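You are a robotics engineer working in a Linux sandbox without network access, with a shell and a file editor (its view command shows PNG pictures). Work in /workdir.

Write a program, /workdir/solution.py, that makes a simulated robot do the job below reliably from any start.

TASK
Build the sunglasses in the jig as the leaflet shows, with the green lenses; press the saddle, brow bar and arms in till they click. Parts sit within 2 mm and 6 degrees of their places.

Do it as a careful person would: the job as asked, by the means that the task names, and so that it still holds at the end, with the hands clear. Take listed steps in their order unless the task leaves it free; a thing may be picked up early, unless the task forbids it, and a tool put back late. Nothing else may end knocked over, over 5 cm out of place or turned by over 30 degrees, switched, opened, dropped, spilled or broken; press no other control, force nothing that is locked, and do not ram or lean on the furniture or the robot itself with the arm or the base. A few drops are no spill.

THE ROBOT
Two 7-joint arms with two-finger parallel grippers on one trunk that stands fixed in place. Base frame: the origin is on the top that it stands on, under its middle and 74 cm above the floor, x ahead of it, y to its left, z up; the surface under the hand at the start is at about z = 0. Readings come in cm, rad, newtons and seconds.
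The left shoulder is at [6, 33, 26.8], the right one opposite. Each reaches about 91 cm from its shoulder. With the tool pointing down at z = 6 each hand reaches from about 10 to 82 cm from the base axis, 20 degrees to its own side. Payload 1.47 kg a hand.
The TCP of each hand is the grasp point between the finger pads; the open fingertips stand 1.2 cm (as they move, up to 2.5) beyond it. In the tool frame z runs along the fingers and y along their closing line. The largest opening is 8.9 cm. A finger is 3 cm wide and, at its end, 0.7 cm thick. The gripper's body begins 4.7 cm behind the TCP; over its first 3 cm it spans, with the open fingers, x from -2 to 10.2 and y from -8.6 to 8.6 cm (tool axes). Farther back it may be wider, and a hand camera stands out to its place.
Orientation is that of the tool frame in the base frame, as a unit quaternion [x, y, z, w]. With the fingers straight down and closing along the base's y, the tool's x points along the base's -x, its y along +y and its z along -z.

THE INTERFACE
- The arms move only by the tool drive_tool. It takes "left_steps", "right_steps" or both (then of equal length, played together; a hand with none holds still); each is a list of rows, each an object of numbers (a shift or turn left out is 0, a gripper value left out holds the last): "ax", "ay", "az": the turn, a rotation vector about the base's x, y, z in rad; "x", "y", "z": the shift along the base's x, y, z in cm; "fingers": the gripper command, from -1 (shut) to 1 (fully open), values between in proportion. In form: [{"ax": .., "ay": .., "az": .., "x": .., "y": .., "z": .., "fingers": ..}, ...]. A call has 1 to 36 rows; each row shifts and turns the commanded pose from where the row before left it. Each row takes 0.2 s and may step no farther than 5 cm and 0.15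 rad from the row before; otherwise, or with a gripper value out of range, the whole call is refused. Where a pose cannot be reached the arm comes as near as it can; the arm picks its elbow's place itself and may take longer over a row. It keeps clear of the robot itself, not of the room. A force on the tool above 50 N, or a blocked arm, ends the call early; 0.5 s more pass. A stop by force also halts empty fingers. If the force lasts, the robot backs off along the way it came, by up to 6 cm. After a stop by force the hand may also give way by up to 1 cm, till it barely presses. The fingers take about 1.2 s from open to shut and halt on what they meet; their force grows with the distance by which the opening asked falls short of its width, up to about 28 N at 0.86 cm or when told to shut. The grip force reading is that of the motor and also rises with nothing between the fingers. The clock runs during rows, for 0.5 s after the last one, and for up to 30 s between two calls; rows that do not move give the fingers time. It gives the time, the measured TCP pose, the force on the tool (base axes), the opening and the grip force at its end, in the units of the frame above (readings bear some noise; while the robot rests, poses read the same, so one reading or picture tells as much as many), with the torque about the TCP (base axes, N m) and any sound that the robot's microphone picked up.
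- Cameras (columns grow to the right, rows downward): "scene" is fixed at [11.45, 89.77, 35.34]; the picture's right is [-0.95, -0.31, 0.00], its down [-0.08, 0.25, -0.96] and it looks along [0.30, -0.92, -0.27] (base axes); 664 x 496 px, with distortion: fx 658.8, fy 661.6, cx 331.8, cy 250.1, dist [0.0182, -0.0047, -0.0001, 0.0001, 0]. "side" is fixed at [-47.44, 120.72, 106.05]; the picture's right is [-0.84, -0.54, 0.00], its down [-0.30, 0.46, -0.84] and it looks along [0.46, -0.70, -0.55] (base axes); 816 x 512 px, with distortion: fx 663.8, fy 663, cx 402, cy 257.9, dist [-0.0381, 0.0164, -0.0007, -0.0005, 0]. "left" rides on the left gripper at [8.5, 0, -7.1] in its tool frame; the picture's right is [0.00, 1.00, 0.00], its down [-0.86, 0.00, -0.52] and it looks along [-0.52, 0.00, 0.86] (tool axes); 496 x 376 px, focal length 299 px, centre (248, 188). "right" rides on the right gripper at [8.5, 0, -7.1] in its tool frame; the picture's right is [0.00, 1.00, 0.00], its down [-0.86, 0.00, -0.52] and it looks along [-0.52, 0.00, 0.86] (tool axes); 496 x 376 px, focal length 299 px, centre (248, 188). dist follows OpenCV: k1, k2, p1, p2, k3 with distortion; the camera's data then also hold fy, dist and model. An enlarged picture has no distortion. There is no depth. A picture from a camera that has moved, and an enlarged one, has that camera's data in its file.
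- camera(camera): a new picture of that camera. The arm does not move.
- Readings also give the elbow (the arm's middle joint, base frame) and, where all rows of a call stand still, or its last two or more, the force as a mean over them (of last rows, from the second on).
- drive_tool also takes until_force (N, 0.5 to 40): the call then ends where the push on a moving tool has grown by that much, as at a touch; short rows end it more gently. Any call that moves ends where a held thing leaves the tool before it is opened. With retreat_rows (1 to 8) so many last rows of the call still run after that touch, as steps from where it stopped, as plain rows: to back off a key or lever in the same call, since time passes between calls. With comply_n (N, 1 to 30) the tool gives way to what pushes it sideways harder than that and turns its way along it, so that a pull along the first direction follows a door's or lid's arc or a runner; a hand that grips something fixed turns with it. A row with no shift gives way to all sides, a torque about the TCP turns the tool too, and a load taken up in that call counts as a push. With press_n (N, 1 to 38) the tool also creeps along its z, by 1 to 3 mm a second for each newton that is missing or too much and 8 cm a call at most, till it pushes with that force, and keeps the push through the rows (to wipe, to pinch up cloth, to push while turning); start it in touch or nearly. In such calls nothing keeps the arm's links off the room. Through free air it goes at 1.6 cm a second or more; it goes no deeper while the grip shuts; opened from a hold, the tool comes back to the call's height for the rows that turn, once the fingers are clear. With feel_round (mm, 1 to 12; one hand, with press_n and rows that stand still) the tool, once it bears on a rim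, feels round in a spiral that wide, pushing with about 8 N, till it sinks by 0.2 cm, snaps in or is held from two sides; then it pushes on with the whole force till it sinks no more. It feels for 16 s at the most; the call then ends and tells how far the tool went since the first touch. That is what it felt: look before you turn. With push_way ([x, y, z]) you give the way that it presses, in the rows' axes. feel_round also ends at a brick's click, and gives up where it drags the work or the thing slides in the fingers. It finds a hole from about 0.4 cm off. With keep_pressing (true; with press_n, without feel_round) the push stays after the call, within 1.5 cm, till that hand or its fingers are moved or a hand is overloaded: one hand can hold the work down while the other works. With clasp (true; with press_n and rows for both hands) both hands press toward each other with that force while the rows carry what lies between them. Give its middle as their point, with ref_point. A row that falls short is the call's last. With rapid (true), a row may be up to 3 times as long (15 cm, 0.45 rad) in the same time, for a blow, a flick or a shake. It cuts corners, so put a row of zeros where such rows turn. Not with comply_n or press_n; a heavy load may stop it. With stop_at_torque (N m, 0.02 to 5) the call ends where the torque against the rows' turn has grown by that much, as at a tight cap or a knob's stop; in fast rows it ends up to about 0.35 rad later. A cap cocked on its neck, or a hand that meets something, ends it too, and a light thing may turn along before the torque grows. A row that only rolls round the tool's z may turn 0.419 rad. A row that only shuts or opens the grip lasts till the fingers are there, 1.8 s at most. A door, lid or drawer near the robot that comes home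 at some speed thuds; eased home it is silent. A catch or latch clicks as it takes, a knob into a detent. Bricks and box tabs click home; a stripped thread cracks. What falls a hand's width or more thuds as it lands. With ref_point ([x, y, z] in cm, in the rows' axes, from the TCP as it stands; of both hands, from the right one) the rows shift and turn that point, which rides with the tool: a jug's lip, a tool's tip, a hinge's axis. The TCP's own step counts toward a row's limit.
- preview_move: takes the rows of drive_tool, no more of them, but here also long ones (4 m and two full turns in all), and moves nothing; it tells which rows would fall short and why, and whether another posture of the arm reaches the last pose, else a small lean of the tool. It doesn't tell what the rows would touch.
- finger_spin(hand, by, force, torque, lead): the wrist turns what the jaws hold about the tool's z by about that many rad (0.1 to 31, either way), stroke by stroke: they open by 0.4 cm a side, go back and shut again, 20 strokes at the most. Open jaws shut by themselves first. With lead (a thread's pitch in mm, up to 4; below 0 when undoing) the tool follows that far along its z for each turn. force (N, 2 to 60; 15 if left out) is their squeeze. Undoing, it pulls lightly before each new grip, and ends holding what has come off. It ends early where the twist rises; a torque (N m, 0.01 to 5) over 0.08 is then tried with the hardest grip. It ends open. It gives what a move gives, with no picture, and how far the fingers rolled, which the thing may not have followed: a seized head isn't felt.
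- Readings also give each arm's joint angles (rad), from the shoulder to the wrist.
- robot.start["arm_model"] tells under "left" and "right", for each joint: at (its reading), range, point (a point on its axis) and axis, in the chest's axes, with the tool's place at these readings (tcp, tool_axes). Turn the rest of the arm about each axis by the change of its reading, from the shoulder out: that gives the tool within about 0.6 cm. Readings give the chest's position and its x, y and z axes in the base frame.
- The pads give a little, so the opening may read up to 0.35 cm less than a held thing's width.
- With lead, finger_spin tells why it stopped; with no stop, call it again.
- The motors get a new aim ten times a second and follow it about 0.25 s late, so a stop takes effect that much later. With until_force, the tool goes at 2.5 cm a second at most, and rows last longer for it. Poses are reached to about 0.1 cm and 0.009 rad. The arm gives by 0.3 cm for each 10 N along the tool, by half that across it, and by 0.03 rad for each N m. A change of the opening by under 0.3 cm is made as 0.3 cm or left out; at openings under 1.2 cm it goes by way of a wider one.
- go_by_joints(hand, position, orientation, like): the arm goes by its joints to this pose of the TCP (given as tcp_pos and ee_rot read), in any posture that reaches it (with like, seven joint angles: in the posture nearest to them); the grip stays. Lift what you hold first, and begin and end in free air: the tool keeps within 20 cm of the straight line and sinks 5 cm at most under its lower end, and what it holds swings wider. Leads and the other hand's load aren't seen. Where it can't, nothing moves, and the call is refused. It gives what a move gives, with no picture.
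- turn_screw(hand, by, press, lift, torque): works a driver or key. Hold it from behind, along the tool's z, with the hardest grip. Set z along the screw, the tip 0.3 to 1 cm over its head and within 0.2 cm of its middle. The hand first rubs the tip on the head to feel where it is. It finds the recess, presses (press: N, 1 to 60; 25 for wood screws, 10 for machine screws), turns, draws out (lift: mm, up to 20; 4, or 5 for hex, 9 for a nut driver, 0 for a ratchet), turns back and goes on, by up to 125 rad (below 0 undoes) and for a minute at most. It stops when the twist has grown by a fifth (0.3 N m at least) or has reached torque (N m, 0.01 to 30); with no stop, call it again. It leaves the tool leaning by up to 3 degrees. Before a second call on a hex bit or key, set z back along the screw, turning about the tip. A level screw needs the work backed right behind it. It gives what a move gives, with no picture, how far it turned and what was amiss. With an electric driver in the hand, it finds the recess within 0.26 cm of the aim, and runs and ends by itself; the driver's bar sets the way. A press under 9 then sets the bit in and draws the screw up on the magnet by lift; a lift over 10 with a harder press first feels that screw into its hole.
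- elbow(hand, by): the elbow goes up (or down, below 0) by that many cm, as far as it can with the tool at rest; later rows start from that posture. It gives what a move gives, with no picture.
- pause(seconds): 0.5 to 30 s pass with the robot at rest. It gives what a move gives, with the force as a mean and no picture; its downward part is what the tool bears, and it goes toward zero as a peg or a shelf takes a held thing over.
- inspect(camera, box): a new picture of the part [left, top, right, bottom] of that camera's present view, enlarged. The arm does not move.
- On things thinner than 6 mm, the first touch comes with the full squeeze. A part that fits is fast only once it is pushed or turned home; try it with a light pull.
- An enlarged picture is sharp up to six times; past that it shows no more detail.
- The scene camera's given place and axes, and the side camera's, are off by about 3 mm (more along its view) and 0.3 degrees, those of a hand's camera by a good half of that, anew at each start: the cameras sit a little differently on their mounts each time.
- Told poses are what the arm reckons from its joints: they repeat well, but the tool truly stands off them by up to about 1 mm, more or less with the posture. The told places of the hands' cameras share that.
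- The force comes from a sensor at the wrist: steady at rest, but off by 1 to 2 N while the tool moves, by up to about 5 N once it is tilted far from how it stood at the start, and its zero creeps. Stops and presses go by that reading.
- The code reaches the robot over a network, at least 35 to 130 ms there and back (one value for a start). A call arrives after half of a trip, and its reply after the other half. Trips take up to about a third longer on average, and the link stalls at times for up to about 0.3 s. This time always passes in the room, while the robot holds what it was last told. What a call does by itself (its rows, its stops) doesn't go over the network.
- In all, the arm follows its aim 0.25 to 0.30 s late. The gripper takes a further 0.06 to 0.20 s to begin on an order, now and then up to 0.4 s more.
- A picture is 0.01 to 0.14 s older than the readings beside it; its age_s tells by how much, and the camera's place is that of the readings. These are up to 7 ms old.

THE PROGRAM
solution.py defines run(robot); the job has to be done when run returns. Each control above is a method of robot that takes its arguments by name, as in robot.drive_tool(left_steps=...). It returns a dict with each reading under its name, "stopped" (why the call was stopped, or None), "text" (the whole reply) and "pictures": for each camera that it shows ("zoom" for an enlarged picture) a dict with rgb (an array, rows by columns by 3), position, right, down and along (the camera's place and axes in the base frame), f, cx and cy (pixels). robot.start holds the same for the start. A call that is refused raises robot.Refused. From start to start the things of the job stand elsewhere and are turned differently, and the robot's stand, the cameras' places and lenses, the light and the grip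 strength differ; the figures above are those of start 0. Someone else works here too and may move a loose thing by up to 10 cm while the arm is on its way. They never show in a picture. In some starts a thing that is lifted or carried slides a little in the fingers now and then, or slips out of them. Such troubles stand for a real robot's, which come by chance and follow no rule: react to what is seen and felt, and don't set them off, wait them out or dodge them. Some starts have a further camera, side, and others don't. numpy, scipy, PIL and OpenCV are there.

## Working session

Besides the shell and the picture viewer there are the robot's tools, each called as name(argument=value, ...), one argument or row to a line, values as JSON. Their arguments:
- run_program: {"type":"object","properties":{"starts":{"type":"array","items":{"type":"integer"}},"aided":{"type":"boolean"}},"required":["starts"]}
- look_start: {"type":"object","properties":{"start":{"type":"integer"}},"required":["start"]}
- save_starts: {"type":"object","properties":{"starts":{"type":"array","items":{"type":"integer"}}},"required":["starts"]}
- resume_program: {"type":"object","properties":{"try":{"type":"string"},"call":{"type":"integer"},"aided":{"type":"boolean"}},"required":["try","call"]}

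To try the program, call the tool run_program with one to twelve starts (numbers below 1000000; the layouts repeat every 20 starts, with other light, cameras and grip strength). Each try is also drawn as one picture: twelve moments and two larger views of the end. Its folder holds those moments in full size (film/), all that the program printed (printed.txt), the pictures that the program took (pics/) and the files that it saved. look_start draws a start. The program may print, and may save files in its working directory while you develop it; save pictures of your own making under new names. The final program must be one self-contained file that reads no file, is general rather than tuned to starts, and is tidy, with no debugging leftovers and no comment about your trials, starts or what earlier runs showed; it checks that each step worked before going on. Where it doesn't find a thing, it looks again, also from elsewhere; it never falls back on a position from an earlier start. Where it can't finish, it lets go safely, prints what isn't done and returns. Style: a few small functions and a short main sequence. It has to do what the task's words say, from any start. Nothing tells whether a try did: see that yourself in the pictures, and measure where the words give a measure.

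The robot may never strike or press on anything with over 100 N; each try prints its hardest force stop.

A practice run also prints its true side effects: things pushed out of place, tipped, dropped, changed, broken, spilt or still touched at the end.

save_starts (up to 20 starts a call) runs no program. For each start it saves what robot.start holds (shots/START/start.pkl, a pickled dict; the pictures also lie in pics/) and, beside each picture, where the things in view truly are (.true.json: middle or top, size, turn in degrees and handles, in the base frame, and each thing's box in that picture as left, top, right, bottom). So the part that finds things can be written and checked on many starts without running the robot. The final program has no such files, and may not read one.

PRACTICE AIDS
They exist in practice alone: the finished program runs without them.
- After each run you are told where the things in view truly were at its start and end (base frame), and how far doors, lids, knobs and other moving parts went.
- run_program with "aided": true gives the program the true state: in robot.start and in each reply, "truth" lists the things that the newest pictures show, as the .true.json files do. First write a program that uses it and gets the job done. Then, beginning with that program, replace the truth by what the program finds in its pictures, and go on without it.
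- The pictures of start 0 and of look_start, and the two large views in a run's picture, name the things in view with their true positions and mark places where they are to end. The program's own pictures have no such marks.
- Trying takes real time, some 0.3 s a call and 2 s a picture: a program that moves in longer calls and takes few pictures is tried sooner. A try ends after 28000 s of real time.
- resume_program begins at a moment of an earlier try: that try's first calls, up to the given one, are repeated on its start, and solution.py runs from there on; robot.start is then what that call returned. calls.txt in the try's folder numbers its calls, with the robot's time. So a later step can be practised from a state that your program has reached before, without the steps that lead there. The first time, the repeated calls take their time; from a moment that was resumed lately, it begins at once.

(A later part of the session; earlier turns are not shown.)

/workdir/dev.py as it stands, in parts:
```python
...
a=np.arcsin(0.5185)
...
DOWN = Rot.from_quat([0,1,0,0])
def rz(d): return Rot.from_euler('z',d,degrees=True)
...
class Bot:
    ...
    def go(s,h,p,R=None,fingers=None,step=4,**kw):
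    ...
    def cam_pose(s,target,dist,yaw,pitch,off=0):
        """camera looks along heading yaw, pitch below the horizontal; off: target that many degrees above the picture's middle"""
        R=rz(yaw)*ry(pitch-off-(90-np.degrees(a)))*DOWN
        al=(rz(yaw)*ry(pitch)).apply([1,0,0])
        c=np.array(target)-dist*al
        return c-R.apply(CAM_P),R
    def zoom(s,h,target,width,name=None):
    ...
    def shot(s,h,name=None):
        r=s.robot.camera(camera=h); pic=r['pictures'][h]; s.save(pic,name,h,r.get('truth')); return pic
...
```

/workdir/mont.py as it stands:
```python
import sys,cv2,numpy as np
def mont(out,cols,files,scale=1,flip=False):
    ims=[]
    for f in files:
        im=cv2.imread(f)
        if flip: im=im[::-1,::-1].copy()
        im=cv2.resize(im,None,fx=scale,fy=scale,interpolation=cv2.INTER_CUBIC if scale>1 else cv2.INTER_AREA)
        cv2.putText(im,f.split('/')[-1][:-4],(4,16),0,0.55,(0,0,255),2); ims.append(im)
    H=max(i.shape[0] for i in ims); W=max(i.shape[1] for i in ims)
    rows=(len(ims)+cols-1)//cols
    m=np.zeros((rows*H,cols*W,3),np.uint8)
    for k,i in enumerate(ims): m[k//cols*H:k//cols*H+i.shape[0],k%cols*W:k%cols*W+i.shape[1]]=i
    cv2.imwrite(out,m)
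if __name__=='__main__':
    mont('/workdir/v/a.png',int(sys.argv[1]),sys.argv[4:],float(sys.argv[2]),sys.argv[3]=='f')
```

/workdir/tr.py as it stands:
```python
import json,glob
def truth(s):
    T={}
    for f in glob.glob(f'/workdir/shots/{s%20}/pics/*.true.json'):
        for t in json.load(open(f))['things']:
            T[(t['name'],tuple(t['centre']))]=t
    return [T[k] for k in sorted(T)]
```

View /workdir/v/a.png

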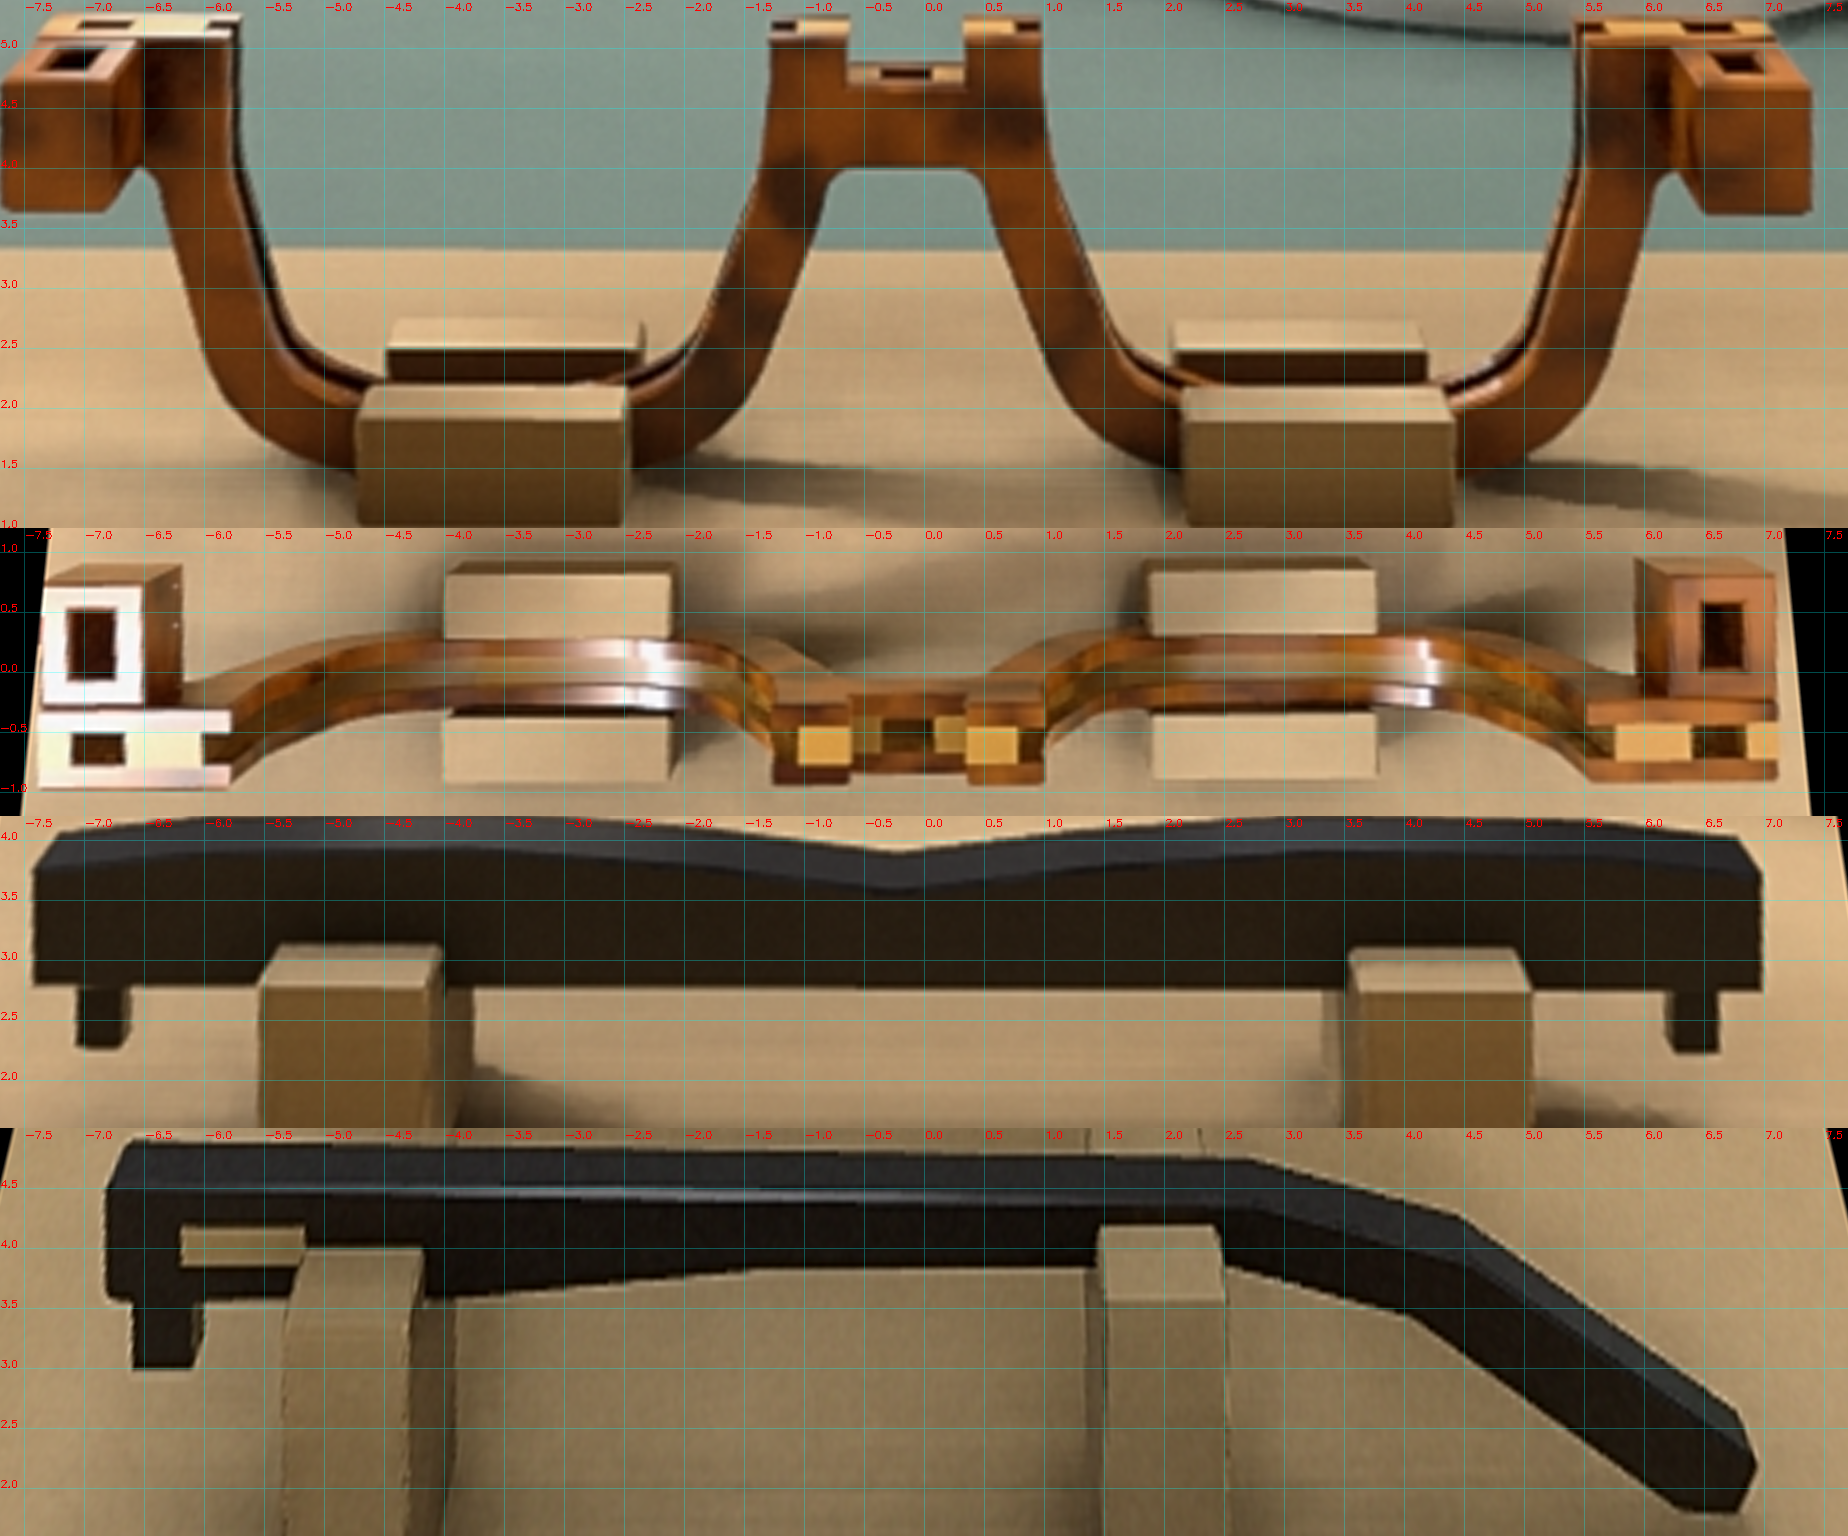

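```bash
cd /workdir
cat > solution.py <<'E'
import sys; sys.path.insert(0,'/workdir')
from dev import *
def run(robot):
    b=Bot(robot)
    def show(tag,h='right'):
        r=b.r; print(tag,r['time'],r[h+'_tcp_pos'],r[h+'_ee_rot'],r[h+'_ft_force'],r[h+'_width'],r[h+'_grasp_force'],r['stopped'],r[h+'_joint angles'],r[h+'_elbow'])
    def rows(rs,h='right',**k):
        b.r=robot.drive_tool(**{h+'_steps':rs},**k)
    b.go('left',[40,35,32],DOWN)
    b.go('right',[40,-10,20],DOWN); show('go')
    for i in range(2): rows([{}]); show('zero')
    for i in range(4): rows([dict(x=0.02)]); show('x.02')
    for i in range(3): rows([dict(y=-0.05)]); show('y-.05')
    for i in range(2): rows([dict(az=0.003)]); show('az.003')
    # fingers seen by own camera and by the other one
    b.go('right',[36,-5,16],rz(0)*DOWN); show('go')
    b.go('left',[40,25,30],rz(150)*DOWN)
    b.go('left',[40,25,25],rz(270)*DOWN); show('left','left')
    p,R=b.cam_pose([36,-5,16],26,270,5); b.go('left',p,R); show('left','left')
    b.zoom('left',[34,-5,22],30,'side_all')
    for f in [1,0.5,0,-0.5,-0.8,-1]:
        rows([dict(fingers=f)]); show(f'f{f}'); rows([{}]); show(f'  f{f}')
        b.shot('right',f'own{f}')
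        if f in (1,0,-1): b.zoom('left',[36,-5,17],10,f'side{f}')
    b.go('right',[36,-5,16],rz(-90)*DOWN)
    for f in [-1,-0.5,0,0.5,1]:
        rows([dict(fingers=f)]); rows([{}]); show(f'f{f}')
        b.zoom('left',[36,-5,18],14,f'front{f}')
        if f in (1,-1): b.zoom('left',[36,-5,24],34,f'frontall{f}')
    b.go('left',[40,25,25],rz(270)*DOWN)
    # touch the table
    b.go('right',[18,-8,6],DOWN)
    for f in [-1,-0.6,0,1]:
        b.go('right',[18,-8,3.2],DOWN,fingers=f); rows([dict(fingers=f)]); show('above')
        rows([dict(z=-0.1)]*25,until_force=3); show(f'touch{f}')
        rows([{},{}]); show('rest')
    b.go('right',[18,-8,12],DOWN)
E
```

```text
(no output)
```

run_program(
  starts=[0],
)

```text
start 0: the program ran to its end; ended at 83 s after 76 calls; force stops 0; side effects: none; picture: runs/005_start0/film.png
truly, at the start (base frame, cm): frame front middle [29.3, 35.3, 3.1], turned -106.0 degrees; green lens middle [24.2, -20.4, 3.4], turned -88.0 degrees; green lens middle [35.8, -20.0, 3.4], turned -88.0 degrees; nose saddle middle [39.6, 21.0, 1.5], turned -125.0 degrees; brow bar middle [36.5, 33.2, 2.9], turned -106.0 degrees; temple arm middle [33.2, -30.3, 3.2], turned -88.0 degrees; temple arm middle [33.4, -36.5, 3.2], turned -88.0 degrees; yellow lens middle [41.6, -19.9, 3.4], turned -88.0 degrees; yellow lens middle [30.0, -20.2, 3.4], turned -88.0 degrees; frame jig middle [35.9, 0.5, 2.9], turned -90.0 degrees; left sunglasses parts board middle [36.0, 33.4, 2.1], turned -106.0 degrees; sunglasses leaflet middle [62.9, 0.5, 13.3], turned -90.0 degrees; right sunglasses parts board middle [33.3, -28.3, 2.1], turned -88.0 degrees
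truly, at the end (base frame, cm): frame front middle [29.3, 35.3, 3.1], turned -106.0 degrees; green lens middle [24.2, -20.4, 3.4], turned -88.0 degrees; green lens middle [35.8, -20.0, 3.4], turned -88.0 degrees; nose saddle middle [39.6, 21.0, 1.5], turned -125.0 degrees; brow bar middle [36.5, 33.2, 2.9], turned -106.0 degrees; temple arm middle [33.2, -30.3, 3.2], turned -88.0 degrees; temple arm middle [33.4, -36.5, 3.2], turned -88.0 degrees; yellow lens middle [30.0, -20.2, 3.4], turned -88.0 degrees; frame jig middle [35.9, 0.5, 2.9], turned -90.0 degrees; left sunglasses parts board middle [36.0, 33.4, 2.1], turned -106.0 degrees; right sunglasses parts board middle [33.3, -28.3, 2.1], turned -88.0 degrees; yellow lens middle [41.6, -19.9, 3.4], turned -88.0 degrees; sunglasses leaflet middle [62.9, 0.5, 13.3], turned -90.0 degrees
 [1.063, -0.18, 0.068, 2.927, 0.042, 0.4, -2.047] [5.68, -32.89, 56.59]
touch-1 62.0 [18.03, -7.97, 2.45] [0.003, 1.0, -0.002, -0.003] [-0.6, -0.1, 0.7] 0.0 21.3 stopped in row 10 (right hand): the force on the tool changed by as much as was asked; the commanded pose now lies on the row's line, as far along as the tool got [1.059, -0.141, 0.07, 2.925, 0.038, 0.363, -2.046] [6.2, -31.89, 56.51]
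rest 63.1 [18.03, -7.96, 2.45] [0.003, 1.0, -0.002, -0.003] [-0.5, -0.1, 0.5] 0.0 20.8 None [1.061, -0.141, 0.07, 2.925, 0.04, 0.363, -2.046] [6.2, -31.89, 56.51]
above 64.8 [17.92, -7.99, 3.17] [-0.002, 1.0, 0.0, 0.003] [-0.4, 0.2, 0.3] 1.8 0.1 None [1.059, -0.182, 0.077, 2.934, 0.024, 0.386, -2.033] [5.61, -32.89, 56.6]
touch-0.6 67.2 [17.97, -8.0, 2.55] [-0.002, 1.0, 0.0, 0.003] [-0.2, 0.6, 0.4] 1.8 0.2 stopped in row 9 (right hand): the force on the tool changed by as much as was asked; the commanded pose now lies on the row's line, as far along as the tool got [1.056, -0.152, 0.079, 2.934, 0.021, 0.356, -2.032] [6.01, -32.09, 56.61]
rest 68.3 [17.97, -8.0, 2.55] [-0.002, 1.0, 0.0, 0.003] [-0.2, 0.6, 0.2] 1.8 0.1 None [1.056, -0.152, 0.079, 2.936, 0.021, 0.356, -2.032] [6.01, -32.09, 56.61]
above 70.0 [17.98, -8.02, 3.2] [0.003, 1.0, -0.001, -0.002] [-0.6, 0.2, 0.1] 4.49 0.1 None [1.061, -0.182, 0.072, 2.929, 0.038, 0.396, -2.04] [5.6, -32.9, 56.62]
touch0 72.7 [18.01, -7.96, 2.37] [0.003, 1.0, -0.001, -0.002] [-0.8, -0.2, 0.6] 4.49 0.0 stopped in row 11 (right hand): the force on the tool changed by as much as was asked; the commanded pose now lies on the row's line, as far along as the tool got [1.058, -0.14, 0.073, 2.929, 0.035, 0.356, -2.039] [6.21, -31.8, 56.51]
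rest 73.8 [18.02, -7.94, 2.37] [0.003, 1.0, -0.001, -0.002] [-0.7, 0.0, 0.3] 4.49 0.1 None [1.058, -0.138, 0.073, 2.927, 0.035, 0.356, -2.039] [6.21, -31.8, 56.51]
above 76.1 [17.99, -8.07, 3.15] [-0.002, 1.0, 0.001, 0.001] [-0.3, 0.3, 0.1] 8.87 0.0 None [1.059, -0.183, 0.073, 2.934, 0.033, 0.387, -2.044] [5.61, -33.0, 56.6]
touch1 81.0 [18.03, -8.04, 1.23] [-0.002, 1.0, 0.0, 0.001] [-0.4, 0.6, 0.5] 8.87 0.2 stopped in row 22 (right hand): the force on the tool changed by as much as was asked; the commanded pose now lies on the row's line, as far along as the tool got [1.052, -0.086, 0.077, 2.932, 0.021, 0.293, -2.037] [6.98, -30.41, 56.4]
rest 82.1 [18.03, -8.04, 1.23] [-0.002, 1.0, 0.001, 0.001] [-0.4, 0.6, 0.4] 8.87 0.5 None [1.052, -0.086, 0.077, 2.934, 0.021, 0.293, -2.037] [6.98, -30.5, 56.41]
```

```bash
cd /workdir; cut -c1-135 runs/005_start0/printed.txt | head -38; python mont.py 4 1 f runs/005_start0/{side_all,side1,side-1,frontall1,frontall-1,front-1,front0,front1,own1,own0,own-0.8,own-1}.png
```

```text
go 2.7 [39.99, -10.06, 20.0] [0.0, 1.0, 0.0, -0.001] [-0.1, 0.7, 0.0] 8.87 0.1 None [0.752, -0.166, -0.152, 2.302, -0.03, 1.005, -2.522
zero 3.6 [39.96, -10.04, 20.03] [0.0, 1.0, 0.0, 0.0] [-0.1, 0.5, 0.0] 8.87 0.1 None [0.752, -0.168, -0.15, 2.304, -0.03, 1.004, -2.522]
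zero 4.5 [39.97, -10.04, 20.04] [0.0, 1.0, 0.0, 0.0] [-0.1, 0.5, 0.2] 8.87 0.0 None [0.752, -0.168, -0.15, 2.304, -0.03, 1.004, -2.522]
x.02 5.3 [39.97, -10.04, 20.04] [0.0, 1.0, 0.0, 0.0] [-0.1, 0.4, 0.1] 8.87 0.2 None [0.752, -0.168, -0.15, 2.304, -0.03, 1.004, -2.522]
x.02 6.2 [40.06, -9.99, 20.01] [0.0, 1.0, 0.0, 0.0] [-0.3, 0.3, 0.2] 8.87 0.1 None [0.752, -0.164, -0.152, 2.3, -0.03, 1.004, -2.522] [
x.02 7.1 [40.05, -9.99, 20.01] [0.0, 1.0, 0.0, 0.0] [-0.2, 0.3, 0.2] 8.87 0.1 None [0.752, -0.164, -0.152, 2.3, -0.03, 1.004, -2.522] [
x.02 7.9 [40.05, -9.99, 20.01] [0.0, 1.0, 0.0, 0.0] [-0.3, 0.3, 0.2] 8.87 0.0 None [0.752, -0.164, -0.152, 2.3, -0.03, 1.004, -2.522] [
y-.05 8.8 [40.08, -10.09, 20.02] [0.0, 1.0, 0.0, 0.0] [-0.3, 0.4, 0.1] 8.87 0.2 None [0.75, -0.166, -0.152, 2.302, -0.03, 1.004, -2.525
y-.05 9.7 [40.08, -10.08, 20.02] [0.0, 1.0, 0.0, 0.0] [-0.3, 0.4, 0.1] 8.87 0.1 None [0.75, -0.166, -0.152, 2.302, -0.03, 1.004, -2.525
y-.05 10.5 [40.1, -10.21, 20.0] [0.0, 1.0, 0.0, 0.0] [-0.3, 0.3, 0.1] 8.87 0.1 None [0.749, -0.166, -0.154, 2.302, -0.03, 1.004, -2.527
az.003 11.4 [40.1, -10.2, 20.01] [0.0, 1.0, 0.0, 0.0] [-0.3, 0.4, 0.1] 8.87 0.0 None [0.749, -0.166, -0.154, 2.302, -0.03, 1.004, -2.52
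az.003 12.3 [40.1, -10.2, 20.0] [-0.004, 1.0, 0.0, 0.0] [-0.3, 0.6, 0.0] 8.87 0.1 None [0.75, -0.166, -0.154, 2.302, -0.03, 1.004, -2.5
go 13.3 [35.98, -4.95, 15.98] [0.001, 1.0, -0.001, 0.001] [-0.2, 0.3, -0.2] 8.87 0.0 None [0.815, -0.106, -0.061, 2.367, -0.01, 0.881, 
left 21.5 [39.99, 24.91, 24.96] [0.708, 0.706, 0.001, -0.002] [-0.3, -0.3, 0.0] 8.87 0.1 None [0.33, -0.422, -0.082, 2.386, -0.042, 1.1
left 23.5 [36.03, 10.13, 20.87] [0.631, 0.631, -0.318, 0.321] [0.1, 0.0, -0.5] 8.87 0.1 None [0.742, -0.461, -0.473, 2.726, 1.035, 0.82
f1 24.5 [35.97, -4.97, 16.01] [0.001, 1.0, 0.0, 0.0] [-0.2, 0.3, -0.1] 8.87 0.1 None [0.815, -0.108, -0.061, 2.368, -0.009, 0.88, -2.38
  f1 25.4 [35.97, -4.97, 16.01] [0.001, 1.0, 0.0, 0.0] [-0.3, 0.3, -0.2] 8.87 0.1 None [0.815, -0.108, -0.061, 2.368, -0.009, 0.88, -2.
f0.5 27.1 [35.97, -4.97, 16.0] [0.001, 1.0, 0.0, 0.0] [-0.3, 0.3, -0.1] 6.68 0.0 None [0.815, -0.108, -0.061, 2.368, -0.009, 0.88, -2.3
  f0.5 28.0 [35.97, -4.97, 16.0] [0.001, 1.0, 0.0, 0.0] [-0.3, 0.4, -0.2] 6.68 0.1 None [0.815, -0.108, -0.061, 2.368, -0.009, 0.88, -2
f0 29.4 [35.97, -4.97, 16.0] [0.001, 1.0, 0.0, 0.0] [-0.3, 0.5, -0.1] 4.4 0.0 None [0.815, -0.108, -0.061, 2.368, -0.009, 0.88, -2.381]
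  f0 30.2 [35.97, -4.97, 16.0] [0.001, 1.0, 0.0, 0.0] [-0.3, 0.4, -0.1] 4.4 0.2 None [0.815, -0.108, -0.061, 2.368, -0.009, 0.88, -2.38
f-0.5 31.7 [35.97, -4.97, 16.0] [0.001, 1.0, 0.0, 0.0] [-0.4, 0.4, -0.2] 2.19 0.0 None [0.815, -0.108, -0.061, 2.368, -0.009, 0.88, -2.
  f-0.5 32.6 [35.97, -4.97, 16.0] [0.001, 1.0, 0.0, 0.0] [-0.4, 0.4, -0.1] 2.19 0.1 None [0.815, -0.108, -0.061, 2.368, -0.009, 0.88, -
f-0.8 34.0 [35.97, -4.97, 16.0] [0.001, 1.0, 0.0, 0.0] [-0.3, 0.4, -0.2] 0.8 0.1 None [0.815, -0.108, -0.061, 2.368, -0.009, 0.88, -2.3
  f-0.8 34.9 [35.97, -4.97, 16.0] [0.001, 1.0, 0.0, 0.0] [-0.3, 0.4, -0.1] 0.8 0.0 None [0.815, -0.108, -0.061, 2.368, -0.009, 0.88, -2
f-1 36.2 [35.97, -4.97, 16.0] [0.001, 1.0, 0.0, 0.0] [-0.4, 0.4, -0.1] 0.0 22.6 None [0.815, -0.108, -0.061, 2.368, -0.009, 0.88, -2.38
  f-1 37.1 [35.97, -4.97, 16.0] [0.001, 1.0, 0.0, 0.0] [-0.3, 0.4, -0.1] 0.0 22.5 None [0.815, -0.108, -0.061, 2.368, -0.009, 0.88, -2.
f-1 42.1 [36.0, -4.99, 15.97] [0.708, 0.706, -0.001, 0.001] [-0.3, 0.4, 0.1] 0.0 23.2 None [0.709, -0.106, 0.042, 2.367, 0.005, 0.881, 
f-0.5 44.5 [36.0, -4.99, 15.97] [0.708, 0.706, -0.001, 0.001] [-0.3, 0.3, 0.1] 2.19 0.1 None [0.709, -0.106, 0.042, 2.367, 0.005, 0.881
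f0 46.8 [36.0, -4.99, 15.97] [0.708, 0.706, -0.001, 0.001] [-0.3, 0.4, 0.2] 4.49 0.1 None [0.709, -0.106, 0.042, 2.367, 0.005, 0.881, -
f0.5 49.0 [36.0, -4.99, 15.97] [0.708, 0.706, -0.001, 0.001] [-0.2, 0.3, 0.2] 6.68 0.0 None [0.709, -0.106, 0.042, 2.367, 0.005, 0.881,
f1 51.7 [36.0, -4.99, 15.97] [0.708, 0.706, -0.001, 0.001] [-0.3, 0.4, 0.2] 8.87 0.0 None [0.709, -0.106, 0.042, 2.367, 0.005, 0.881, -
above 59.4 [18.02, -7.99, 3.19] [0.003, 1.0, -0.002, -0.003] [-0.1, -0.1, 0.0] 0.0 21.3 None [1.063, -0.18, 0.068, 2.927, 0.042, 0.4, -
touch-1 62.0 [18.03, -7.97, 2.45] [0.003, 1.0, -0.002, -0.003] [-0.6, -0.1, 0.7] 0.0 21.3 stopped in row 10 (right hand): the force on 
rest 63.1 [18.03, -7.96, 2.45] [0.003, 1.0, -0.002, -0.003] [-0.5, -0.1, 0.5] 0.0 20.8 None [1.061, -0.141, 0.07, 2.925, 0.04, 0.363, -
above 64.8 [17.92, -7.99, 3.17] [-0.002, 1.0, 0.0, 0.003] [-0.4, 0.2, 0.3] 1.8 0.1 None [1.059, -0.182, 0.077, 2.934, 0.024, 0.386, -2.
touch-0.6 67.2 [17.97, -8.0, 2.55] [-0.002, 1.0, 0.0, 0.003] [-0.2, 0.6, 0.4] 1.8 0.2 stopped in row 9 (right hand): the force on the t
rest 68.3 [17.97, -8.0, 2.55] [-0.002, 1.0, 0.0, 0.003] [-0.2, 0.6, 0.2] 1.8 0.1 None [1.056, -0.152, 0.079, 2.936, 0.021, 0.356, -2.03
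```

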